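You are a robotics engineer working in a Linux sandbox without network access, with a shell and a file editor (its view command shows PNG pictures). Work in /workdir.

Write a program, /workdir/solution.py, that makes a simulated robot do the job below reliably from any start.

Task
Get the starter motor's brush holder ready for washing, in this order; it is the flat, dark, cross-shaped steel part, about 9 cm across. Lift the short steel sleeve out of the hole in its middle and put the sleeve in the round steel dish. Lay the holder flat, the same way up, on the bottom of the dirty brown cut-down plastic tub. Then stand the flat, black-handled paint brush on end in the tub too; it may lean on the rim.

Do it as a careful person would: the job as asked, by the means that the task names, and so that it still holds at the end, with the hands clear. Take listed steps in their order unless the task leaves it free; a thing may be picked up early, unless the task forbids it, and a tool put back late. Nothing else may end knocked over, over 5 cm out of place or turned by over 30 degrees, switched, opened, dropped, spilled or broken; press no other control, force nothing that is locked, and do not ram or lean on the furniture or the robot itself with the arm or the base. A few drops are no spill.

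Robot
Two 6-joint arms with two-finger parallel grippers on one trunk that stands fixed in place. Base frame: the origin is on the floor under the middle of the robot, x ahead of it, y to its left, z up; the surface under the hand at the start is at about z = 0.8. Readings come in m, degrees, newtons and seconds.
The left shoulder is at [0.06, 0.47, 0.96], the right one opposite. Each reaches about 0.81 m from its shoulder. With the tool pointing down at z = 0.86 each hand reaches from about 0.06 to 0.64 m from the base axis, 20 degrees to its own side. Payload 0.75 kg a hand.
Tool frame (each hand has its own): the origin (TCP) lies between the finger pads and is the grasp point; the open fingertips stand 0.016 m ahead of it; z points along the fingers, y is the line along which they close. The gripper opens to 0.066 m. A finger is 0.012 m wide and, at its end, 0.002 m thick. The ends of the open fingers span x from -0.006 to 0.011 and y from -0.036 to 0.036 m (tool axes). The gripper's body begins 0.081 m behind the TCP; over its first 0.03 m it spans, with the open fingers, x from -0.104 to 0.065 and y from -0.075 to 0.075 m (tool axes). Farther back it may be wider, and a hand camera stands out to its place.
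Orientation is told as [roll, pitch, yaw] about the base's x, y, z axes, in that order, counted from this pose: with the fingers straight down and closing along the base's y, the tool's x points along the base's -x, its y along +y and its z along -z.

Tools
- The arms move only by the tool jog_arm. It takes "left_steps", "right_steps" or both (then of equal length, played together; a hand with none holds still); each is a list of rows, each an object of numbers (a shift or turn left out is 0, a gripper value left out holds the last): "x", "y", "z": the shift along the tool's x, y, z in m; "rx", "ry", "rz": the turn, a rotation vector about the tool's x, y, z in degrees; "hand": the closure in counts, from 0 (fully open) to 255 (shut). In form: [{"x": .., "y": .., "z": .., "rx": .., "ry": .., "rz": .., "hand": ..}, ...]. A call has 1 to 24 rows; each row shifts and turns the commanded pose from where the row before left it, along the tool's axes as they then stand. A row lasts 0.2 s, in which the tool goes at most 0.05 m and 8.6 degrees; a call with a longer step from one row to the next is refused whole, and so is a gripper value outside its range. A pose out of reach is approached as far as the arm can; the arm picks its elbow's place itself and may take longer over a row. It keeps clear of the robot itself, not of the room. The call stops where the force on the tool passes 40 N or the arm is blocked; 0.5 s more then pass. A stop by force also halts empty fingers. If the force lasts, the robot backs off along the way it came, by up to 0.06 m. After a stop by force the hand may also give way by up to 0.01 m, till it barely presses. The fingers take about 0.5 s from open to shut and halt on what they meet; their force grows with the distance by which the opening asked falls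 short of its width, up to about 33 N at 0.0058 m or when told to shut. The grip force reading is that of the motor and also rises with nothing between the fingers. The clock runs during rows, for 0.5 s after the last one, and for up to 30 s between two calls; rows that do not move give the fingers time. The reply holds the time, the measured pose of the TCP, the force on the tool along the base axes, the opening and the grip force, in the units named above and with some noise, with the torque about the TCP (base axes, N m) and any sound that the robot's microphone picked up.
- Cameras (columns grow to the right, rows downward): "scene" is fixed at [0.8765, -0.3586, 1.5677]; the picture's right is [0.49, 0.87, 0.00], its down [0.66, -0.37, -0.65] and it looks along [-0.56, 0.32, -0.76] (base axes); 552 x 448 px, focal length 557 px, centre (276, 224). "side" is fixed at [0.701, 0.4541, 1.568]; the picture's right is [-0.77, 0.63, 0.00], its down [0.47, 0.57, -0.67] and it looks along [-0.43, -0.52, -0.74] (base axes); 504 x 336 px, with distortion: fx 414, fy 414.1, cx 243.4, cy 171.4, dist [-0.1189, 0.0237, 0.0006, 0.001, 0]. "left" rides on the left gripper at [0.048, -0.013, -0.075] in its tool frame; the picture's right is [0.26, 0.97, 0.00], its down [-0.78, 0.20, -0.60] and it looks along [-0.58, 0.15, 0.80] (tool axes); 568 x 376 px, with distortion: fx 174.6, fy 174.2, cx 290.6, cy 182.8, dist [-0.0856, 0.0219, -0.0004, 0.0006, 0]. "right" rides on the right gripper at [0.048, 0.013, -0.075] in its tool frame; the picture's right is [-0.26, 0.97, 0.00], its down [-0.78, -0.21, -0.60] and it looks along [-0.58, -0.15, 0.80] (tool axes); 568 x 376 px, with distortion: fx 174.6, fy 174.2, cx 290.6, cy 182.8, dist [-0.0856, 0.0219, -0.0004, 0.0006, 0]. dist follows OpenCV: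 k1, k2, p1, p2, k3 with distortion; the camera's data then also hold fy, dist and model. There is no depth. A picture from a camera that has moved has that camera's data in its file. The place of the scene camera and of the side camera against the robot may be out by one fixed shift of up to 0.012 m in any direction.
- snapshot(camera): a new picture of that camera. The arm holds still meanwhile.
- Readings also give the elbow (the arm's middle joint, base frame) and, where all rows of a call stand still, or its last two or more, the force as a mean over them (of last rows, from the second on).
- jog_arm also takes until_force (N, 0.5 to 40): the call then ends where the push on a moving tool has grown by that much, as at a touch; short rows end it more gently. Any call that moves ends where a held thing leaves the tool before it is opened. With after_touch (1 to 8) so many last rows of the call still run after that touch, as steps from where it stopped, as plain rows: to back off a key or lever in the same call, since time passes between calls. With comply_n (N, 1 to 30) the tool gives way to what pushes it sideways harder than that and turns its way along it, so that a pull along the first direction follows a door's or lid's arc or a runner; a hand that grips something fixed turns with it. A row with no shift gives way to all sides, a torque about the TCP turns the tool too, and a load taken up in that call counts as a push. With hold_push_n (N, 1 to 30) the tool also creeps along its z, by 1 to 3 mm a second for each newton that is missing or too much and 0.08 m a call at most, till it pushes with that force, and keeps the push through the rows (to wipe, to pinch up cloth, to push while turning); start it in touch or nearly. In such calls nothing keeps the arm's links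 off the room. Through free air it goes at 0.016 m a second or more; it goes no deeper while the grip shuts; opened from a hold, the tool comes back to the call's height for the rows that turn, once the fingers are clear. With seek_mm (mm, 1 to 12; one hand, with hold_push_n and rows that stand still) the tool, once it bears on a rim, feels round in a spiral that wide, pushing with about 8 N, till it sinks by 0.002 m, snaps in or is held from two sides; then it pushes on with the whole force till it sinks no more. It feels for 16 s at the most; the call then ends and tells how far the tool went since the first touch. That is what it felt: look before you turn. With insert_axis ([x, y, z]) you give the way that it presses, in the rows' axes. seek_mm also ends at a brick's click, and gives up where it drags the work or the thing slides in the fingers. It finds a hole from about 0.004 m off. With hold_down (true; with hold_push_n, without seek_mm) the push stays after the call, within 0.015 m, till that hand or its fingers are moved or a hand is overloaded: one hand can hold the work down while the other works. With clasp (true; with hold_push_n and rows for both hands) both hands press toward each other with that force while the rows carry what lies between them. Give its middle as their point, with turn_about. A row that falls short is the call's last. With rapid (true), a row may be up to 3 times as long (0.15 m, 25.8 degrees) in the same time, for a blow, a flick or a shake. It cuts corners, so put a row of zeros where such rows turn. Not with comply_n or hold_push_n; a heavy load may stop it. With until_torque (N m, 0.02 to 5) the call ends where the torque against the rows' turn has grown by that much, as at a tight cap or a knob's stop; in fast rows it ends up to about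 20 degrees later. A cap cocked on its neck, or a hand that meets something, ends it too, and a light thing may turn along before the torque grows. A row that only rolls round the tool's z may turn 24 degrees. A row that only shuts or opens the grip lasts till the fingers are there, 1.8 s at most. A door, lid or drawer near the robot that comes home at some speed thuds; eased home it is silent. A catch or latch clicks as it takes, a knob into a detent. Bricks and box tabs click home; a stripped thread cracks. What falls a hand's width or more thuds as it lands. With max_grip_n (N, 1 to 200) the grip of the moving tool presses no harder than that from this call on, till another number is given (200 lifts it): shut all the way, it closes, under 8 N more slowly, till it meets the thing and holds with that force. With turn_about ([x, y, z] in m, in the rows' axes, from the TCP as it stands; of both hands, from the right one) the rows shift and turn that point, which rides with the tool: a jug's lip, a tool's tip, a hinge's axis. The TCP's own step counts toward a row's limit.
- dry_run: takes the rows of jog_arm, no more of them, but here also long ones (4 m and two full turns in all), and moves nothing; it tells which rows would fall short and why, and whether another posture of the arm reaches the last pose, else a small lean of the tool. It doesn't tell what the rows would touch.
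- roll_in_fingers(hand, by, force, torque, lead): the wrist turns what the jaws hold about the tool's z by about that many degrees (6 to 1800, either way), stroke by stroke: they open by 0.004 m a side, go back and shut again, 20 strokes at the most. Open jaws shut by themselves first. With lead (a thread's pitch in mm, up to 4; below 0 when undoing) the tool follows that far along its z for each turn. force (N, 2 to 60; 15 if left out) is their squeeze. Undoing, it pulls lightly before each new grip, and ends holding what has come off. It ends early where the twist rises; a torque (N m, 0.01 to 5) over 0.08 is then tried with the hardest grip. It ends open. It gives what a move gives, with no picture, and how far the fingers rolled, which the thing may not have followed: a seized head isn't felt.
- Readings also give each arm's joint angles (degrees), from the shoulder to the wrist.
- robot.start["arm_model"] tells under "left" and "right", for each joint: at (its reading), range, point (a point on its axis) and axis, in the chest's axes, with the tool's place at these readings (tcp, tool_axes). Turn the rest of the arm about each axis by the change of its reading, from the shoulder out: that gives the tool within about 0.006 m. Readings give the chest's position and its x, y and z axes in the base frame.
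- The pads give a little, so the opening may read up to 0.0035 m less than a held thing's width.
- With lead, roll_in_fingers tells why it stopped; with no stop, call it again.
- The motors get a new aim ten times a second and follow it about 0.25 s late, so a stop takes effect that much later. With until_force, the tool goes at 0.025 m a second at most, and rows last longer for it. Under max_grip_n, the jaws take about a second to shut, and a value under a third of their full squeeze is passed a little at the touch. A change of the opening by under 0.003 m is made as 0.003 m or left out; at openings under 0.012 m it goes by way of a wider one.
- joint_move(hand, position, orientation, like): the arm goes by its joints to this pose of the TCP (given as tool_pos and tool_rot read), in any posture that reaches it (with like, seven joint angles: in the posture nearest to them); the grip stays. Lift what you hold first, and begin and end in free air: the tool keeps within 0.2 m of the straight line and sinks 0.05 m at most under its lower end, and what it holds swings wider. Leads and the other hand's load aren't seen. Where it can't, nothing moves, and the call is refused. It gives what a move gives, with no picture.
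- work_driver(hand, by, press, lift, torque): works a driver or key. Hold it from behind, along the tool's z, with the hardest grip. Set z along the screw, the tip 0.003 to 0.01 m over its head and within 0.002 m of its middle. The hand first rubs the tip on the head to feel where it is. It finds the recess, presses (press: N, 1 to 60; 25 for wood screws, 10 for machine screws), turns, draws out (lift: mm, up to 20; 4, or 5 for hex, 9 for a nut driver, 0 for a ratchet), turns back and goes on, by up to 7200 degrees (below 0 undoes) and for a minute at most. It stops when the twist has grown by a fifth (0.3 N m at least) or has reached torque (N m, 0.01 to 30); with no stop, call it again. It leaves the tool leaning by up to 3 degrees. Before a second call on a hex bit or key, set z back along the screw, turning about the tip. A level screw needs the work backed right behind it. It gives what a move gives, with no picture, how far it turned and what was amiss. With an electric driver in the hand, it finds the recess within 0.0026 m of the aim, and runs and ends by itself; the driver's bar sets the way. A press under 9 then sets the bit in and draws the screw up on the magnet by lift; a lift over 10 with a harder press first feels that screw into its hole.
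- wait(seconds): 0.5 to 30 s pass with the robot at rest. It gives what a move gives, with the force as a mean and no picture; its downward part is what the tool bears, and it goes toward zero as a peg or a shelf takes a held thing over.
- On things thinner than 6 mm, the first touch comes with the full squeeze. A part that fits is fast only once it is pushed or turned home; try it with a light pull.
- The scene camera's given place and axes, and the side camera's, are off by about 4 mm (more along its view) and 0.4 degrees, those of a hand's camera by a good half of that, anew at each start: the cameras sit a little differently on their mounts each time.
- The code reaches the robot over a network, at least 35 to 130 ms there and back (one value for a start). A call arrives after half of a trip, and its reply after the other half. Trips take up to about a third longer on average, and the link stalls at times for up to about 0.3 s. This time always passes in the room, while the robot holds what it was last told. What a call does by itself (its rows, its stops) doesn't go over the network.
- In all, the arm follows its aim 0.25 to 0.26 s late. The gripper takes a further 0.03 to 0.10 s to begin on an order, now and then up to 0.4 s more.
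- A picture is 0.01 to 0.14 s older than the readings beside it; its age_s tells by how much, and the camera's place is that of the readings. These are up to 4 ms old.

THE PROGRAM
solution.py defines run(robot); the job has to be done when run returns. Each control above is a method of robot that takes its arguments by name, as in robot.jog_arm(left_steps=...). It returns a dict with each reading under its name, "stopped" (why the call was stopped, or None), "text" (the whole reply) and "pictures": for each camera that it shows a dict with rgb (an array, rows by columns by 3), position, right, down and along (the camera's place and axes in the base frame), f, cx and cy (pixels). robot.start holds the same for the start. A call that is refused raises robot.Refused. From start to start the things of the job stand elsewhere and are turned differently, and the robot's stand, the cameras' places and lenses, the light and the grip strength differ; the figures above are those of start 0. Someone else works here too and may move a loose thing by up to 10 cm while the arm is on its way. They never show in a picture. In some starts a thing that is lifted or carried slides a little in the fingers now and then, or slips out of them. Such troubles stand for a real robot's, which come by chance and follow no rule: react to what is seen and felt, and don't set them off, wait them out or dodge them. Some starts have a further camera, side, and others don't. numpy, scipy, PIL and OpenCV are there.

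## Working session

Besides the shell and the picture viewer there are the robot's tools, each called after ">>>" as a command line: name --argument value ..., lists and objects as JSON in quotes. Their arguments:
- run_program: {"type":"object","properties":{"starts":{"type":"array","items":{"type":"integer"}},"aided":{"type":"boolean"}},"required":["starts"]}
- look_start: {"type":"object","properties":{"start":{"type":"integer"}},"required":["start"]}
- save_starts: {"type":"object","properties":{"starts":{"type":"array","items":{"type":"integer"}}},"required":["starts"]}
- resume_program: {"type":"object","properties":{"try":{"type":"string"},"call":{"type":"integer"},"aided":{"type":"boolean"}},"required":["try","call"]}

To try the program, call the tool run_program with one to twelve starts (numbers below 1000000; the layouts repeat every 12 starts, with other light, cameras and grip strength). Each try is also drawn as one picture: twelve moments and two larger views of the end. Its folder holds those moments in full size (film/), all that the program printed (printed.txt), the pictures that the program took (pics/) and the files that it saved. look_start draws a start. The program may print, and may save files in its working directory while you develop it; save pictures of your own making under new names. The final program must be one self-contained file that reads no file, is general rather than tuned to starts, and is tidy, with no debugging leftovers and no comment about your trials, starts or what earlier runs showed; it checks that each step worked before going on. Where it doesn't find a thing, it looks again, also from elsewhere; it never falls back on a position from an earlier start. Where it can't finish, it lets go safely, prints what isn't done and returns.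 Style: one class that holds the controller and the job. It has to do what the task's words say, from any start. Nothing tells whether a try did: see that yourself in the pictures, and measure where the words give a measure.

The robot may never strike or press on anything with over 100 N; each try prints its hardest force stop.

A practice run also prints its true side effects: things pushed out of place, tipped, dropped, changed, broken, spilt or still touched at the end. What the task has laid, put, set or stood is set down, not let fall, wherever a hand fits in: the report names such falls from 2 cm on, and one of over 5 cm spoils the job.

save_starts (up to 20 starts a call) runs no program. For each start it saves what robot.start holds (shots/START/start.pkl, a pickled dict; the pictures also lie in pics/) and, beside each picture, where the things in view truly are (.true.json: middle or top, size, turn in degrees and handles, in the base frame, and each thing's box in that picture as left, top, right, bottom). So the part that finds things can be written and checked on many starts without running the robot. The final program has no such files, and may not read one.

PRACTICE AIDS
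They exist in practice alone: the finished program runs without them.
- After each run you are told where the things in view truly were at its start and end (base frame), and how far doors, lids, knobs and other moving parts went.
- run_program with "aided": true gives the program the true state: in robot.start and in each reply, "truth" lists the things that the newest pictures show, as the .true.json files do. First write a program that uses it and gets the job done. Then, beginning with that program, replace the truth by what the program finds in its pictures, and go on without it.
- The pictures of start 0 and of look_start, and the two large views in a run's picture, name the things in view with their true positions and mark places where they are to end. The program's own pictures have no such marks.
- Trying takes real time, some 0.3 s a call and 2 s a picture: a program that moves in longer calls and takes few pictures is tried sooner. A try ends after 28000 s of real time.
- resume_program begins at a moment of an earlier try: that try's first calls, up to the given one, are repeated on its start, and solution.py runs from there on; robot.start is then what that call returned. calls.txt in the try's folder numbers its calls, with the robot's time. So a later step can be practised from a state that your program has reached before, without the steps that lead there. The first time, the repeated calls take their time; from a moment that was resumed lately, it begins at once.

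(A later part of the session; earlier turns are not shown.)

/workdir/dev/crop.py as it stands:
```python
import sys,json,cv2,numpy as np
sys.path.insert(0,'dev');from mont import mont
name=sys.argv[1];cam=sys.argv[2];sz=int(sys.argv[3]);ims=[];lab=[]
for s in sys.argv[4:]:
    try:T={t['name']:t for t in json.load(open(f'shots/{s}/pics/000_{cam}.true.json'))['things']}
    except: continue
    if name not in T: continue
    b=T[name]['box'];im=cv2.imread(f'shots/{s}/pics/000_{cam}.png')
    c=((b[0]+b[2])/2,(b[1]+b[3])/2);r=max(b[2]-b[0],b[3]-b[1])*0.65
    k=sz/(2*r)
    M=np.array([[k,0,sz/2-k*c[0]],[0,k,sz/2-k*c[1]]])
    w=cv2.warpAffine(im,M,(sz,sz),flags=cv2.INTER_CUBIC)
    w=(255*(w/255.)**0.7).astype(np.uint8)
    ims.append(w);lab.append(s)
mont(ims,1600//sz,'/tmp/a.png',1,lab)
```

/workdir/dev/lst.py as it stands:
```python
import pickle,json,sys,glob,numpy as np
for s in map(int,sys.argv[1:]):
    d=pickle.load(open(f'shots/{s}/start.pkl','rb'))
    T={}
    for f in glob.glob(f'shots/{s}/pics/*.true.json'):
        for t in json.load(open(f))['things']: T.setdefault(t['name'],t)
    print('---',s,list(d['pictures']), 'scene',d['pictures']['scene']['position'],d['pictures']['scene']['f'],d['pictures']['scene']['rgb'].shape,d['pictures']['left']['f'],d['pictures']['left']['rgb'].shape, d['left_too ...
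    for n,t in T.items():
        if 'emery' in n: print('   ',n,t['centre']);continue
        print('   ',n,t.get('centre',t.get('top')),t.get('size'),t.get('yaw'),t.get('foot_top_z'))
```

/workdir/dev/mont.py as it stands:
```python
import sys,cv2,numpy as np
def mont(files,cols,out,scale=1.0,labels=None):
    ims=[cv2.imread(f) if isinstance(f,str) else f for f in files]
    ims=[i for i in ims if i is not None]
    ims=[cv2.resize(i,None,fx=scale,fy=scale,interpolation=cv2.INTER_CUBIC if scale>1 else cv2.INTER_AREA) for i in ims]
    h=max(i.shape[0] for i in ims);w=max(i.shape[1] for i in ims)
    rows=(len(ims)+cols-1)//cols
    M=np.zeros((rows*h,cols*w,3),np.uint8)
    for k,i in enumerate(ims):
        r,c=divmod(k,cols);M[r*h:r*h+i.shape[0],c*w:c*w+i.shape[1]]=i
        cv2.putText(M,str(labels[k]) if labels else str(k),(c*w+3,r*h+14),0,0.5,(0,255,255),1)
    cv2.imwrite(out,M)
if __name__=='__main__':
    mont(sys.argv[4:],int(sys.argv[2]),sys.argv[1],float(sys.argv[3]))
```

View /tmp/a.png

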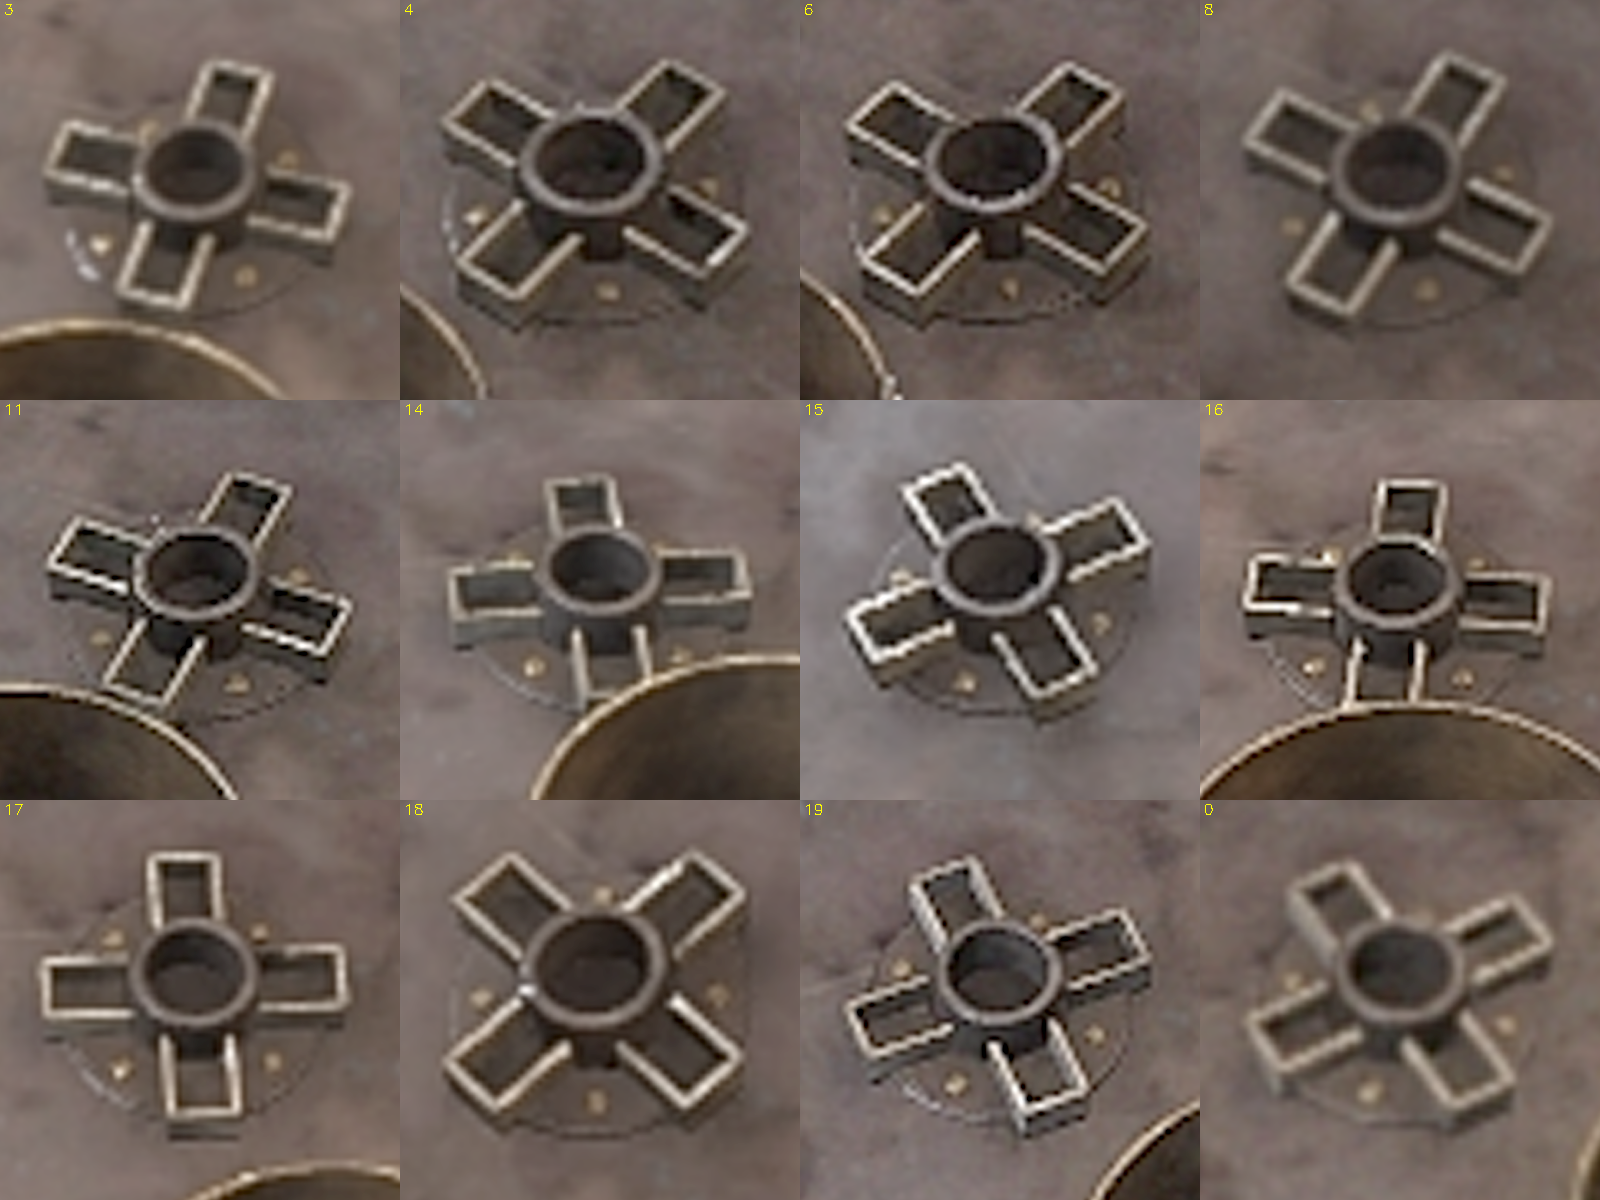

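```bash
cd /workdir; python3 dev/crop.py "paint brush" scene 530 3 4 6 7 11 14; cp /tmp/a.png /tmp/b.png; python3 dev/mont.py /tmp/a.png 2 1.4 shots/3/pics/000_right.png shots/3/pics/000_left.png shots/5/pics/000_right.png shots/4/pics/000_right.png; python3 dev/lst.py $(seq 15 19) | grep -e ---
```

```text
--- 15 ['scene', 'right', 'left', 'side'] scene [0.5707 0.4929 1.5629] 565.1 (448, 552, 3) 174.6 (376, 568, 3) [0.2825, 0.0677, 1.0864] [0.2647, -0.1188, 1.1142] [-0.0, -0.0001, 0.9597]
--- 16 ['scene', 'right', 'left', 'side'] scene [1.0143 0.0869 1.5239] 615.4 (448, 552, 3) 174.6 (376, 568, 3) [0.324, 0.1438, 1.0602] [0.277, -0.0855, 1.0597] [-0.0001, 0.0001, 0.9599]
--- 17 ['scene', 'right', 'left', 'side'] scene [ 0.8579 -0.1592  1.6627] 615.4 (448, 552, 3) 174.6 (376, 568, 3) [0.2847, 0.0578, 1.0598] [0.3737, -0.297, 1.1009] [-0.0001, -0.0002, 0.9599]
--- 18 ['scene', 'right', 'left', 'side'] scene [0.6403 0.339  1.6232] 615.4 (448, 552, 3) 174.6 (376, 568, 3) [0.2755, 0.0906, 1.0596] [0.3149, -0.1625, 1.1044] [-0.0003, 0.0002, 0.96]
--- 19 ['scene', 'right', 'left', 'side'] scene [ 0.8366 -0.2919  1.5716] 615.4 (448, 552, 3) 174.6 (376, 568, 3) [0.2828, 0.0641, 1.0595] [0.3042, -0.1808, 1.0817] [0.0001, -0.0, 0.9599]
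```

View /tmp/b.png

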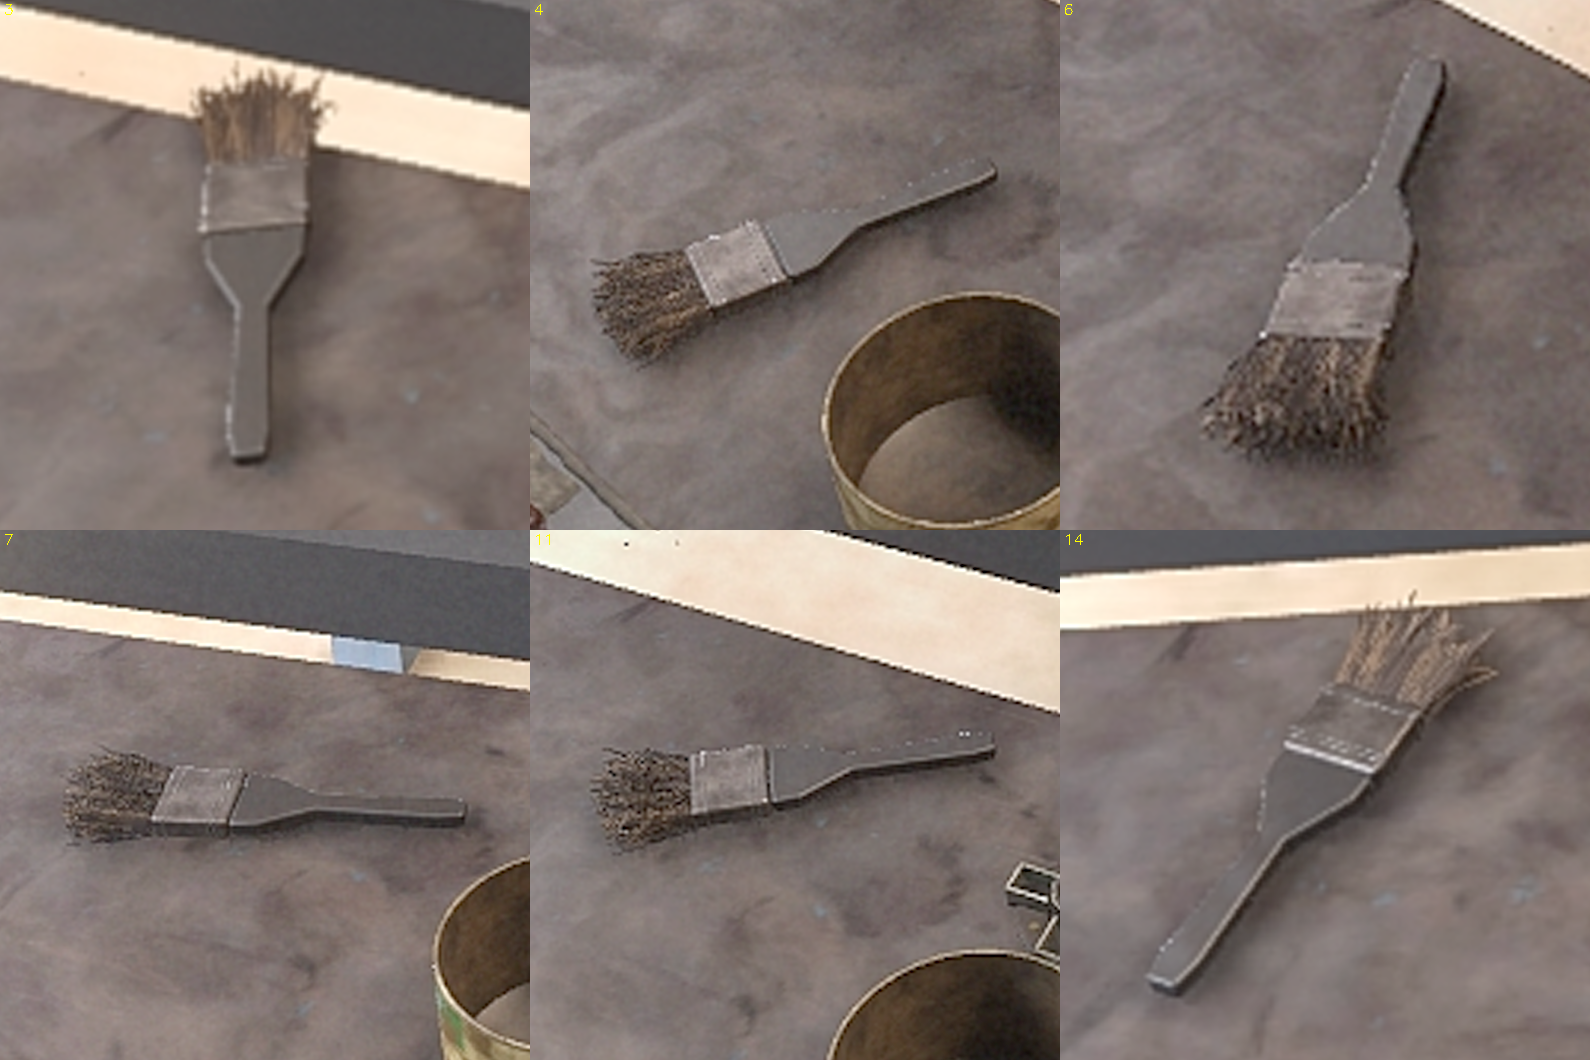

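View /tmp/a.png

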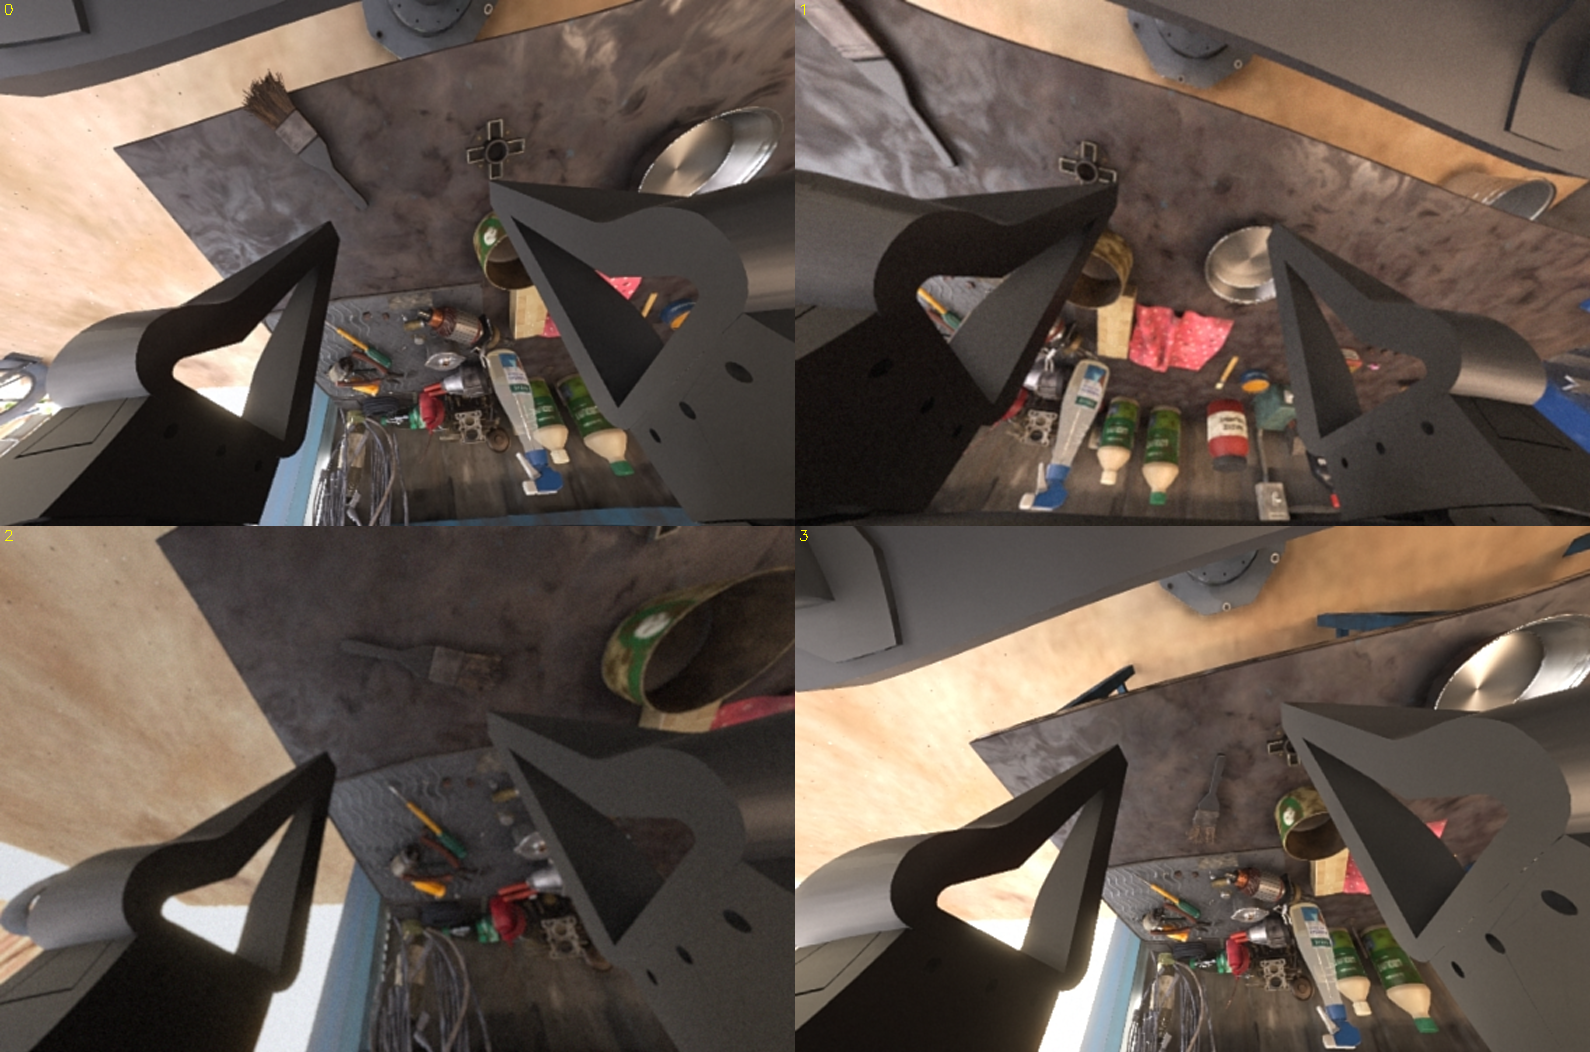

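```bash
cd /workdir; cat > dev/base.py <<'E'
import numpy as np, pickle, time
from scipy.spatial.transform import Rotation as Rot
DOWN=np.diag([-1.,1,-1])
def rpy2R(r): return Rot.from_euler('xyz',r,degrees=True).as_matrix()@DOWN
def R2rpy(R): return Rot.from_matrix(R@DOWN).as_euler('xyz',degrees=True)
def toolR(heading,tilt,flip=False):
    R=Rot.from_euler('z',heading,degrees=True).as_matrix()@Rot.from_euler('y',-tilt,degrees=True).as_matrix()@DOWN
    return R@np.diag([-1.,-1,1]) if flip else R
class X:
    def __init__(s,robot):
        s.r=robot; s.last=robot.start; s.log=[]
        s.cmd={h:s.pose(h) for h in('left','right')}
        s.keep('start',robot.start)
    def keep(s,tag,rep):
        s.log.append((tag,{k:v for k,v in rep.items()},dict(s.cmd)))
    def dump(s): pickle.dump(s.log,open('log.pkl','wb'))
    def pose(s,h): return np.array(s.last[h+'_tool_pos']),rpy2R(s.last[h+'_tool_rot'])
    def rows(s,h,p,R,step=0.03,ang=7):
        p0,R0=s.cmd[h]; rv=Rot.from_matrix(R0.T@R).as_rotvec(degrees=True)
        n=int(max(1,np.ceil(np.linalg.norm(p-p0)/step),np.ceil(np.linalg.norm(rv)/ang)))
        out=[];Rk=R0
        for k in range(n):
            d=Rk.T@(p-p0)/n
            out.append(dict(x=d[0],y=d[1],z=d[2],rx=rv[0]/n,ry=rv[1]/n,rz=rv[2]/n))
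            Rk=Rk@Rot.from_rotvec(rv/n,degrees=True).as_matrix()
        return [{k:float(v) for k,v in r.items()} for r in out]
    def go(s,h,p,R,hand=None,tag='go',step=0.03,**kw):
        p=np.array(p,float);rows=s.rows(h,p,R,step)
        if hand is not None: rows[0]['hand']=hand
        s.cmd[h]=(p,R)
        for i in range(0,len(rows),24):
            s.last=s.r.jog_arm(**{h+'_steps':rows[i:i+24]},**kw)
        s.keep(tag,s.last); s.show(h,tag)
        return s.last
    def show(s,h,tag):
        p,R=s.cmd[h];q,Q=s.pose(h)
        print(tag,h,'t',s.last['time'],'pos',q,'err mm',np.round((q-p)*1e3,1),'rot err',np.round(Rot.from_matrix(Q@R.T).as_rotvec(degrees=True),1),'F',s.last[h+'_contact_force'],'w',s.last[h+'_width'],s.last[h+'_finger_force'],s.last['stopped'] or '')
    def snap(s,*cams,tag='snap'):
        for c in cams:
            rep=s.r.snapshot(camera=c); s.keep(tag+':'+c,rep)
        return rep
E
cat > dev/e1.py <<'E'
def run(robot):
    x=X(robot)
    print(robot.start.keys()); print(robot.start.get('truth'))
    r=x.go('right',*x.cmd['right'],tag='zero'); print(r['text']); print(r.keys(), r['pictures'].keys())
    for i in range(3): x.go('right',*x.cmd['right'],tag='zero')
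    r=x.snap('right'); print(r['text'],r.keys())
    x.go('right',[0.30,-0.3,1.05],toolR(0,0))
    R=toolR(58,15)
    x.go('left',[0.36,0.1,1.0],toolR(-45,15)); x.snap('left')
    x.go('left',[0.41,-0.05,0.93],toolR(-45,15)); x.snap('left','scene','side')
    x.go('left',[0.41,-0.05,0.88],toolR(-45,15)); x.snap('left','scene','side')
    x.go('left',[0.41,-0.05,0.86],toolR(-45,15)); x.snap('left','scene','side')
    p=np.array([0.41,-0.05,0.86])
    for d in ([0,0,.002],[0,0,.002],[0,0,.002],[0,0,.002],[0,0,-.002],[0,0,-.002],[0,0,-.002],[0,0,-.002],[.002,0,0],[.002,0,0],[.002,0,0],[.002,0,0],[-.002,0,0],[-.002,0,0],[-.002,0,0],[-.002,0,0],[0,.002,0],[0,.002,0],[0,.002,0],[0,.002,0],[0,-.002,0],[0,-.002,0],[0,-.002,0],[0,-.002,0]):
        p=p+d; x.go('left',p,toolR(-45,15),tag=str(d))
    for i in range(3):
        x.last=robot.wait(seconds=1); x.show('left','wait')
    x.go('left',[0.36,0.1,1.05],toolR(-45,15))
    print(robot.dry_run(left_steps=[dict(x=-0.5)]))
    x.dump()
E
cat dev/base.py dev/e1.py > solution.py
```

```text
(no output)
```

>>> run_program --starts '[0]' --aided true

```text
start 0: the program ran to its end; ended at 39 s after 49 calls; force stops 0; side effects: none; picture: runs/002_start0/film.png
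truly, at the start (base frame, m): keeper sleeve middle [0.41, -0.05, 0.809], turned -90.0 degrees; dish top [0.421, 0.183, 0.814], turned -64.0 degrees; brush holder middle [0.41, -0.05, 0.806], turned -90.0 degrees; wash tub top [0.55, -0.03, 0.804], turned -90.0 degrees; paint brush middle [0.438, -0.294, 0.806], turned -6.0 degrees; cut-down tub middle [0.55, -0.03, 0.837], turned -90.0 degrees; steel parts dish middle [0.421, 0.183, 0.821], turned -64.0 degrees; scrap of emery cloth middle [0.662, -0.215, 0.806], its own corners [[0.646, -0.172, 0.805], [0.642, -0.257, 0.807], [0.679, -0.258, 0.806], [0.682, -0.174, 0.807]], 94% lying open
truly, at the end (base frame, m): keeper sleeve middle [0.41, -0.05, 0.809], turned -90.0 degrees; dish top [0.421, 0.183, 0.814], turned -64.0 degrees; brush holder middle [0.41, -0.05, 0.806], turned -90.0 degrees; wash tub top [0.55, -0.03, 0.804], turned -90.0 degrees; paint brush middle [0.438, -0.294, 0.806], turned -6.0 degrees; cut-down tub middle [0.55, -0.03, 0.837], turned -90.0 degrees; steel parts dish middle [0.421, 0.183, 0.821], turned -64.0 degrees; taped carton middle [0.705, 0.013, 0.818], turned -89.0 degrees; scrap of emery cloth middle [0.662, -0.215, 0.806], its own corners [[0.646, -0.172, 0.805], [0.642, -0.257, 0.807], [0.679, -0.258, 0.806], [0.682, -0.174, 0.807]], 94% lying open; carbon brush middle [0.678, -0.308, 0.811], turned -80.0 degrees
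truly, parts that move: centre plate turns from 0 (shut) to 360 (open) degrees: 0 at the start, 0 to 0 on the way, 0 at the end; shift fork turns from 0 (shut) to 22 (open) degrees: -0 at the start, -0 to -0 on the way, -0 at the end; drive pinion slides from 0 (shut) to 15 (open) mm: -0 at the start, -0 to -0 on the way, -0 at the end
2, 0] left t 31.9 pos [ 0.4109 -0.0495  0.8616] err mm [0.9 0.5 1.6] rot err [-0.1  0.1 -0.1] F [-16.3, 25.8, -0.8] w 0.066 0.0 
wait left t 33.5 pos [ 0.4109 -0.0497  0.8618] err mm [0.9 0.3 1.8] rot err [-0.1 -0.  -0.1] F [-12.3, 19.6, -1.9] w 0.066 0.0 
wait left t 35.1 pos [ 0.4109 -0.0499  0.8618] err mm [0.9 0.1 1.8] rot err [-0.1 -0.  -0.1] F [-11.1, 17.7, -0.4] w 0.066 0.1 
wait left t 36.7 pos [ 0.4108 -0.0503  0.8619] err mm [ 0.8 -0.3  1.9] rot err [-0.1 -0.  -0.1] F [-10.4, 15.3, -0.9] w 0.066 0.0 
go left t 39.1 pos [0.362  0.0955 1.0415] err mm [ 2.  -4.5 -8.5] rot err [ 0.6  0.4 -0.1] F [10.6, -15.2, 4.1] w 0.066 0.1 
{'stopped': None, 'text': 'left hand would fall short: row 1 (row 1: the arm is stretched; short by 0.403 m and 0.0 degrees; no clear posture reaches the last pose from here)', 'left hand would fall short': 'row 1 (row 1: the arm is stretched; short by 0.403 m and 0.0 degrees; no clear posture reaches the last pose from here)', 'truth': [{'name': 'keeper sleeve', 'centre': [0.41, -0.05, 0.809], 'size': [0.03, 0.03, 0.018], 'yaw': -90.0, 'tilt': 0, 'foot_top_z': [0.8, 0.818]}, {'name': 'dish', 'top': [0.421, 0.183, 0.814], 'size': [0.094, 0.094], 'yaw': -64.0}, {'name': 'brush holder', 'centre': [0.41, -0.05, 0.806], 'size': [0.074, 0.074, 0.013], 'yaw': -90.0, 'tilt': 0, 'foot_top_z': [0.8, 0.813]}, {'name': 'wash tub', 'top': [0.55, -0.03, 0.804], 'size': [0.079, 0.079], 'yaw': -90.0}, {'name': 'paint brush',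 'centre': [0.438, -0.294, 0.806], 'size': [0.197, 0.042, 0.013], 'yaw': -6.0, 'tilt': 0, 'foot_top_z': [0.8, 0.813]}, {'name': 'cut-down tub', 'centre': [0.55, -0.03, 0.837], 'size': [0.114, 0.111, 0.074], 'yaw': -90.0, 'tilt': 0, 'foot_top_z': [0.8, 0.874]}, {'name': 'steel parts dish', 'centre': [0.421, 0.183, 0.821], 'size': [0.15, 0.146, 0.042], 'yaw': -64.0, 'tilt': 0, 'foot_top_z': [0.8, 0.842]}, {'name': 'taped carton', 'centre': [0.705, 0.013, 0.818], 'size': [0.062, 0.196, 0.035], 'yaw': -89.0, 'tilt': 0, 'foot_top_z': [0.8, 0.835]}, {'name': 'scrap of emery cloth', 'centre': [0.662, -0.215, 0.806], 'corners': [[0.682, -0.174, 0.807], [0.646, -0.172, 0.805], [0.642, -0.257, 0.807], [0.679, -0.258, 0.806]], 'top_z': 0.809, 'own_corners': [[0.646, -0.172, 0.805], [0.642, -0.257, 0.807], [0.679, -0.258, 0.806], [0.682, -0.174, 0.807]], 'lies_open': 0.94}, {'name': 'carbon brush', 'centre': [0.678, -0.308, 0.811], 'size': [0.014, 0.012, 0.014], 'yaw': -80.0, 'tilt': 0, 'foot_top_z': [0.804, 0.818]}], 'pictures': {}}
```

```bash
cd /workdir; ls runs/002_start0 runs/002_start0/pics; cut -c1-220 runs/002_start0/printed.txt | head -90 | grep -v "^\[{"; head -5 runs/002_start0/calls.txt | cut -c1-200
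```

```text
runs/002_start0:
calls.txt
film
film.png
log.pkl
pics
printed.txt
solution.py

runs/002_start0/pics:
000_left.json
000_left.png
000_right.json
000_right.png
000_scene.json
000_scene.png
000_side.json
000_side.png
005_right.json
005_right.png
009_left.json
009_left.png
011_left.json
011_left.png
012_scene.json
012_scene.png
013_side.json
013_side.png
015_left.json
015_left.png
016_scene.json
016_scene.png
017_side.json
017_side.png
019_left.json
019_left.png
020_scene.json
020_scene.png
021_side.json
021_side.png
dict_keys(['stopped', 'text', 'time', 'left_tool_pos', 'left_tool_rot', 'left_contact_force', 'left_ft_torque', 'left_width', 'left_finger_force', 'left_joint angles', 'left_elbow', 'right_tool_pos', 'right_tool_rot', 'r
zero right t 0.8 pos [ 0.3116 -0.1675  1.0609] err mm [-0.2  0.2  0. ] rot err [ 0.1  0.1 -0. ] F [-1.8, -3.8, -1.8] w 0.066 0.2 
time: 0.8
left_tool_pos: [0.2732, 0.098, 1.0601]
left_tool_rot: [0.5, 0.4, 0.0]
left_contact_force: [-1.3, 3.4, -1.9]
left_mean force: [-1.56, 2.82, -2.02]
left_ft_torque: [-0.18, 0.03, -0.01]
left_width: 0.066
left_finger_force: 0.0
left_joint angles: [60.2, 14.3, 0.0, 71.1, 0.1, 95.2, 60.1]
left_elbow: [0.126, 0.3559, 1.2359]
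right_tool_pos: [0.3116, -0.1675, 1.0609]
right_tool_rot: [-0.3, 0.5, 0.1]
right_contact_force: [-1.8, -3.8, -1.8]
right_mean force: [-1.89, -2.09, -2.43]
right_ft_torque: [0.18, -0.25, -0.01]
right_width: 0.066
right_finger_force: 0.2
right_joint angles: [50.1, 7.0, 0.0, 81.0, 0.2, 92.6, 50.0]
right_elbow: [0.1209, -0.3971, 1.2501]
right joints allow a turn about the tool's z of: [120.0, -220.0]
chest position: [0.0001, 0.0, 0.96]
chest axes: [[1.0, 0.0, 0.0], [0.0, 1.0, 0.0], [0.0, 0.0, 1.0]]
dict_keys(['stopped', 'text', 'time', 'left_tool_pos', 'left_tool_rot', 'left_contact_force', 'left_mean force', 'left_ft_torque', 'left_width', 'left_finger_force', 'left_joint angles', 'left_elbow', 'right_tool_pos', '
zero right t 1.6 pos [ 0.3117 -0.1675  1.0609] err mm [-0.1  0.2  0. ] rot err [ 0.1  0.1 -0. ] F [-3.3, -2.9, -1.5] w 0.066 0.0 
zero right t 2.5 pos [ 0.3117 -0.1675  1.061 ] err mm [-0.1  0.2  0.1] rot err [ 0.1  0.1 -0. ] F [-1.6, -2.7, -2.6] w 0.066 0.0 
zero right t 3.3 pos [ 0.3117 -0.1675  1.061 ] err mm [-0.1  0.2  0.1] rot err [ 0.1  0.1 -0. ] F [-2.2, -1.4, -2.3] w 0.066 0.0 
taken dict_keys(['stopped', 'text', 'taken', 'truth', 'pictures'])
go right t 5.0 pos [ 0.302  -0.2986  1.0466] err mm [ 2.   1.4 -3.4] rot err [-0.3  0.9 -0.2] F [11.2, 7.3, 5.5] w 0.066 0.2 
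go left t 7.0 pos [0.3594 0.0989 0.9972] err mm [-0.6 -1.1 -2.8] rot err [ 0.4  0.6 -0. ] F [7.2, -11.8, 5.0] w 0.066 0.2 
go left t 9.0 pos [ 0.41   -0.0455  0.9334] err mm [0.  4.5 3.4] rot err [-0.1  0.1 -0.1] F [-16.2, 26.9, -6.1] w 0.066 0.1 
go left t 10.3 pos [ 0.4122 -0.0495  0.8889] err mm [2.2 0.5 8.9] rot err [-0.5 -0.2 -0.1] F [3.8, -4.9, 5.9] w 0.066 0.1 
go left t 11.5 pos [ 0.4125 -0.0506  0.8681] err mm [ 2.5 -0.6  8.1] rot err [-0.5 -0.2 -0.1] F [3.4, -4.1, 5.1] w 0.066 0.0 
[0, 0, 0.002] left t 12.8 pos [ 0.4114 -0.0494  0.8654] err mm [1.4 0.6 3.4] rot err [-0.1 -0.  -0. ] F [0.7, -1.5, 3.8] w 0.066 0.1 
[0, 0, 0.002] left t 13.6 pos [ 0.4114 -0.0495  0.8653] err mm [1.4 0.5 1.3] rot err [-0.1 -0.  -0.1] F [-10.4, 17.0, -0.1] w 0.066 0.0 
[0, 0, 0.002] left t 14.5 pos [ 0.4109 -0.0487  0.8649] err mm [ 0.9  1.3 -1.1] rot err [ 0.1  0.1 -0.1] F [-14.7, 22.7, -2.9] w 0.066 0.1 
[0, 0, 0.002] left t 15.3 pos [ 0.4108 -0.0488  0.8649] err mm [ 0.8  1.2 -3.1] rot err [ 0.1  0.1 -0.1] F [-1.3, 3.5, -0.4] w 0.066 0.1 
[0, 0, -0.002] left t 16.1 pos [ 0.4109 -0.0491  0.8663] err mm [0.9 0.9 0.3] rot err [ 0.1  0.1 -0.1] F [-14.7, 24.3, -2.2] w 0.066 0.0 
[0, 0, -0.002] left t 16.9 pos [ 0.411  -0.0495  0.8658] err mm [1.  0.5 1.8] rot err [-0.1  0.1 -0.1] F [5.1, -4.4, 4.0] w 0.066 0.0 
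[0, 0, -0.002] left t 17.7 pos [ 0.411  -0.05    0.8654] err mm [1.  0.  3.4] rot err [-0.1 -0.  -0. ] F [3.4, -2.8, 3.1] w 0.066 0.0 
[0, 0, -0.002] left t 18.5 pos [ 0.4112 -0.0505  0.8653] err mm [ 1.2 -0.5  5.3] rot err [-0.3 -0.1 -0. ] F [1.7, -1.7, 4.9] w 0.066 0.0 
[0.002, 0, 0] left t 19.4 pos [ 0.4111 -0.0501  0.863 ] err mm [-0.9 -0.1  3. ] rot err [-0.1 -0.  -0. ] F [-15.3, 23.3, -1.6] w 0.066 0.0 
[0.002, 0, 0] left t 20.2 pos [ 0.4117 -0.0513  0.8631] err mm [-2.3 -1.3  3.1] rot err [-0.1 -0.  -0. ] F [-18.5, 26.4, -2.1] w 0.066 0.0 
[0.002, 0, 0] left t 21.0 pos [ 0.4144 -0.0508  0.8629] err mm [-1.6 -0.8  2.9] rot err [-0.1 -0.1 -0.1] F [-17.5, 27.7, -3.0] w 0.066 0.1 
[0.002, 0, 0] left t 21.9 pos [ 0.4168 -0.0517  0.8624] err mm [-1.2 -1.7  2.4] rot err [-0.1 -0.1 -0.1] F [-17.6, 25.6, -2.2] w 0.066 0.2 
[-0.002, 0, 0] left t 22.7 pos [ 0.417  -0.0516  0.8622] err mm [ 1.  -1.6  2.2] rot err [-0.1 -0.1 -0.1] F [5.2, -7.8, 4.5] w 0.066 0.1 
[-0.002, 0, 0] left t 23.5 pos [ 0.4154 -0.0494  0.8563] err mm [ 1.4  0.6 -3.7] rot err [ 0.4  0.2 -0.2] F [10.9, -14.7, 3.8] w 0.066 0.0 
[-0.002, 0, 0] left t 24.4 pos [ 0.4136 -0.0486  0.8521] err mm [ 1.6  1.4 -7.9] rot err [ 0.7  0.4 -0. ] F [13.2, -18.8, 2.5] w 0.066 0.1 
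[-0.002, 0, 0] left t 25.3 pos [ 0.4109 -0.0476  0.847 ] err mm [  0.9   2.4 -13. ] rot err [ 1.1  0.8 -0.1] F [15.2, -22.7, 0.8] w 0.066 0.1 
[0, 0.002, 0] left t 26.1 pos [ 0.4094 -0.0459  0.8419] err mm [ -0.6   2.1 -18.1] rot err [ 1.4  1.  -0.1] F [18.9, -27.2, -1.3] w 0.066 0.1 
[0, 0.002, 0] left t 26.9 pos [ 0.4076 -0.0437  0.8392] err mm [ -2.4   2.3 -20.8] rot err [ 1.7  1.1 -0.1] F [19.1, -30.6, -2.1] w 0.066 0.0 
[0, 0.002, 0] left t 27.7 pos [ 0.4069 -0.0424  0.8393] err mm [ -3.1   1.6 -20.7] rot err [ 1.8  1.2 -0.1] F [18.5, -30.1, -2.7] w 0.066 0.0 
[0, 0.002, 0] left t 28.5 pos [ 0.4061 -0.041   0.8398] err mm [ -3.9   1.  -20.2] rot err [ 1.7  1.1 -0.2] F [18.8, -29.1, -2.1] w 0.066 0.0 
[0, -0.002, 0] left t 29.4 pos [ 0.4069 -0.0411  0.8409] err mm [ -3.1   2.9 -19.1] rot err [ 1.5  1.1 -0.1] F [-4.7, 7.4, -6.2] w 0.066 0.0 
[0, -0.002, 0] left t 30.2 pos [ 0.4085 -0.0438  0.8479] err mm [ -1.5   2.2 -12.1] rot err [ 1.   0.7 -0.1] F [-8.0, 13.8, -4.3] w 0.066 0.0 
[0, -0.002, 0] left t 31.1 pos [ 0.4098 -0.0456  0.8532] err mm [-0.2  2.4 -6.8] rot err [ 0.6  0.5 -0.1] F [-11.7, 17.2, -4.2] w 0.066 0.0 
[0, -0.002, 0] left t 31.9 pos [ 0.4109 -0.0495  0.8616] err mm [0.9 0.5 1.6] rot err [-0.1  0.1 -0.1] F [-16.3, 25.8, -0.8] w 0.066 0.0 
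wait left t 33.5 pos [ 0.4109 -0.0497  0.8618] err mm [0.9 0.3 1.8] rot err [-0.1 -0.  -0.1] F [-12.3, 19.6, -1.9] w 0.066 0.0 
wait left t 35.1 pos [ 0.4109 -0.0499  0.8618] err mm [0.9 0.1 1.8] rot err [-0.1 -0.  -0.1] F [-11.1, 17.7, -0.4] w 0.066 0.1 
wait left t 36.7 pos [ 0.4108 -0.0503  0.8619] err mm [ 0.8 -0.3  1.9] rot err [-0.1 -0.  -0.1] F [-10.4, 15.3, -0.9] w 0.066 0.0 
go left t 39.1 pos [0.362  0.0955 1.0415] err mm [ 2.  -4.5 -8.5] rot err [ 0.6  0.4 -0.1] F [10.6, -15.2, 4.1] w 0.066 0.1 
{'stopped': None, 'text': 'left hand would fall short: row 1 (row 1: the arm is stretched; short by 0.403 m and 0.0 degrees; no clear posture reaches the last pose from here)', 'left hand would fall short': 'row 1 (row 1
1 0.8 s jog_arm
2 1.6 s jog_arm
3 2.5 s jog_arm
4 3.3 s jog_arm
5 3.4 s snapshot
```

```bash
cd /workdir; cat > dev/kin.py <<'E'
import numpy as np
from scipy.spatial.transform import Rotation as Rot
J=[0,1,3,4,5,6]
class Kin:
    def __init__(s,start,h):
        m=start['arm_model'][h]; c=np.array(start['chest position'])
        s.at=np.array(m['at'])[J]; s.pt=np.array(m['point'])[J]+c; s.ax=np.array(m['axis'])[J]
        s.ax/=np.linalg.norm(s.ax,axis=1)[:,None]
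        s.tcp=np.array(m['tcp'])+c; s.R0=Rot.from_matrix(np.array(m['tool_axes']).T).as_matrix()
        s.rng=np.array(m['range'])[J]
    def fk(s,q,jac=False):
        R=np.eye(3);t=np.zeros(3);A=[];P=[]
        for i in range(6):
            A.append(R@s.ax[i]);P.append(R@s.pt[i]+t)
            Q=Rot.from_rotvec(s.ax[i]*np.radians(q[i]-s.at[i])).as_matrix()
            t=t+R@(s.pt[i]-Q@s.pt[i]);R=R@Q
        p=R@s.tcp+t
        if not jac: return p,R@s.R0
        A=np.array(A);P=np.array(P)
        return p,R@s.R0,np.vstack([np.cross(A,p-P).T,A.T])
    def ik(s,p,R,q):
        q=np.array(q,float)
        for _ in range(60):
            a,B,Jm=s.fk(q,True)
            e=np.r_[p-a,Rot.from_matrix(R@B.T).as_rotvec()]
            if np.abs(e).max()<1e-6: break
            d=np.linalg.solve(Jm.T@Jm+1e-6*np.eye(6),Jm.T@e)
            q+=np.degrees(d)*min(1,0.3/np.abs(d).max())
        return q
E
cat > dev/an1.py <<'E'
import sys,pickle;sys.path.insert(0,'dev')
from base import *;from kin import *
np.set_printoptions(precision=2,suppress=True,linewidth=200)
L=pickle.load(open(sys.argv[1]+'/log.pkl','rb'));h=sys.argv[2]
K=Kin(L[0][1],h)
for tag,r,cmd in L:
    if h+'_tool_pos' not in r: continue
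    q=np.array(r[h+'_joint angles'])[J];p,R=K.fk(q)
    qc=K.ik(*cmd[h],q); qm=K.ik(np.array(r[h+'_tool_pos']),rpy2R(r[h+'_tool_rot']),q)
    print(f'{tag:16s}',qc,q-qc,'fkerr',(p-r[h+'_tool_pos'])*1e3)
E
python3 dev/an1.py runs/002_start0 left; python3 dev/mont.py /tmp/a.png 2 1.4 runs/002_start0/pics/{011_left,019_left,020_scene,021_side}.png
```

```text
start            [60.15 14.3  71.15  0.13 95.2  60.11] [ 0.05 -0.   -0.05 -0.03  0.   -0.01] fkerr [-0.18 -0.25  0.28]
zero             [60.15 14.3  71.15  0.13 95.2  60.11] [ 0.05 -0.   -0.05 -0.03  0.   -0.01] fkerr [-0.28 -0.25  0.18]
zero             [60.15 14.3  71.15  0.13 95.2  60.11] [ 0.05 -0.   -0.05 -0.03  0.   -0.01] fkerr [-0.28 -0.25  0.18]
zero             [60.15 14.3  71.15  0.13 95.2  60.11] [ 0.05 -0.   -0.05 -0.03  0.   -0.01] fkerr [-0.28 -0.25  0.18]
zero             [60.15 14.3  71.15  0.13 95.2  60.11] [ 0.05 -0.   -0.05 -0.03  0.   -0.01] fkerr [-0.28 -0.25  0.08]
go               [60.15 14.3  71.15  0.13 95.2  60.11] [ 0.05 -0.   -0.05 -0.03  0.   -0.01] fkerr [-0.28 -0.15  0.08]
go               [51.69 13.57 85.   -1.88 66.59  7.17] [ 0.01  0.63 -0.5   0.18  0.51 -0.07] fkerr [0.59 0.13 0.05]
go               [57.05 54.3  28.74 -3.12 82.33 12.02] [-0.25 -1.9   3.06  0.22 -1.23 -0.32] fkerr [-0.32 -0.53 -0.24]
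go               [57.05 53.54 39.78 -3.25 72.06 12.6 ] [-0.25 -0.54 -0.48  0.15  0.54 -0.3 ] fkerr [-0.01  0.22 -0.59]
go               [57.05 54.18 42.37 -3.32 68.84 12.8 ] [-0.25 -0.28 -1.07  0.22  0.76 -0.4 ] fkerr [0.32 0.04 0.8 ]
[0, 0, 0.002]    [57.05 54.1  42.14 -3.31 69.14 12.78] [-0.25 -0.1  -0.34  0.11  0.36 -0.28] fkerr [ 0.72  0.49 -0.54]
[0, 0, 0.002]    [57.05 54.03 41.9  -3.3  69.45 12.76] [-0.25 -0.03 -0.1   0.1   0.05 -0.26] fkerr [ 0.72  0.59 -0.44]
[0, 0, 0.002]    [57.05 53.95 41.66 -3.3  69.77 12.74] [-0.15  0.05  0.04  0.1   0.03 -0.24] fkerr [-0.01 -0.3   0.3 ]
[0, 0, 0.002]    [57.05 53.88 41.42 -3.29 70.09 12.72] [-0.15  0.12  0.28  0.09 -0.29 -0.22] fkerr [ 0.09 -0.2   0.3 ]
[0, 0, -0.002]   [57.05 53.95 41.66 -3.3  69.77 12.74] [-0.15  0.05 -0.16  0.1   0.23 -0.24] fkerr [ 0.06  0.03 -0.05]
[0, 0, -0.002]   [57.05 54.03 41.9  -3.3  69.45 12.76] [-0.15 -0.03 -0.3   0.1   0.35 -0.26] fkerr [0.1  0.18 0.01]
[0, 0, -0.002]   [57.05 54.1  42.14 -3.31 69.14 12.78] [-0.15 -0.1  -0.54  0.11  0.46 -0.28] fkerr [0.46 0.11 0.59]
[0, 0, -0.002]   [57.05 54.18 42.37 -3.32 68.84 12.8 ] [-0.15 -0.18 -0.77  0.12  0.56 -0.2 ] fkerr [0.62 0.03 0.87]
[0.002, 0, 0]    [56.88 54.58 41.6  -3.26 69.2  12.6 ] [ 0.02 -0.28  0.    0.06  0.2  -0.  ] fkerr [ 0.45  0.05 -0.12]
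[0.002, 0, 0]    [56.71 54.99 40.81 -3.21 69.57 12.4 ] [ 0.19 -0.29  0.09  0.01  0.13  0.2 ] fkerr [ 0.43  0.4  -0.6 ]
[0.002, 0, 0]    [56.55 55.41 39.99 -3.16 69.95 12.2 ] [ 0.15 -0.31 -0.09 -0.04  0.25  0.1 ] fkerr [ 0.39 -0.09  0.86]
[0.002, 0, 0]    [56.38 55.85 39.15 -3.11 70.35 12.01] [ 0.22 -0.05 -0.45 -0.09  0.25  0.09] fkerr [ 0.03 -0.25  0.63]
[-0.002, 0, 0]   [56.55 55.41 39.99 -3.16 69.95 12.2 ] [ 0.05  0.39 -1.19 -0.04  0.65 -0.1 ] fkerr [-0.37 -0.04  0.22]
[-0.002, 0, 0]   [56.71 54.99 40.81 -3.21 69.57 12.4 ] [-0.11  0.81 -0.91  0.01  0.53 -0.3 ] fkerr [-0.2  -0.14 -0.14]
[-0.002, 0, 0]   [56.88 54.58 41.6  -3.26 69.2  12.6 ] [-0.18  1.22 -1.    0.06  0.6  -0.4 ] fkerr [-0.27 -0.12  0.07]
[-0.002, 0, 0]   [57.05 54.18 42.37 -3.32 68.83 12.8 ] [-0.25  1.62 -0.77  0.12  0.47 -0.3 ] fkerr [ 0.22  0.19 -0.44]
[0, 0.002, 0]    [56.94 53.59 43.51 -3.3  68.28 12.72] [-0.04  2.11 -0.91  0.1   0.52 -0.22] fkerr [-0.41 -0.3   0.17]
[0, 0.002, 0]    [56.83 53.02 44.62 -3.28 67.74 12.64] [ 0.07  2.38 -0.82  0.08  0.56 -0.14] fkerr [-0.12 -0.25 -0.62]
[0, 0.002, 0]    [56.72 52.46 45.69 -3.26 67.22 12.55] [ 0.18  2.34 -0.79  0.06  0.58 -0.05] fkerr [-0.39 -0.14 -0.37]
[0, 0.002, 0]    [56.61 51.92 46.73 -3.25 66.71 12.46] [ 0.19  2.18 -0.63  0.05  0.49  0.04] fkerr [0.37 0.42 0.03]
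[0, -0.002, 0]   [56.72 52.46 45.69 -3.26 67.22 12.55] [ 0.08  1.64  0.31  0.06 -0.02 -0.05] fkerr [-0.2   0.16 -0.48]
[0, -0.002, 0]   [56.83 53.02 44.62 -3.28 67.74 12.64] [-0.03  1.08  0.08  0.08  0.06 -0.14] fkerr [ 0.15 -0.03 -0.21]
[0, -0.002, 0]   [56.94 53.59 43.51 -3.3  68.28 12.72] [-0.14  0.51  0.29  0.1   0.02 -0.22] fkerr [-0.    0.09 -0.52]
[0, -0.002, 0]   [57.05 54.18 42.37 -3.32 68.84 12.8 ] [-0.15 -0.08 -0.17  0.12  0.16 -0.2 ] fkerr [ 0.26 -0.01  0.17]
go               [51.69 12.88 76.38 -1.78 75.88  6.86] [ 0.11  1.52 -0.58 -0.02 -0.18  0.04] fkerr [ 0.33  0.2  -0.45]
```

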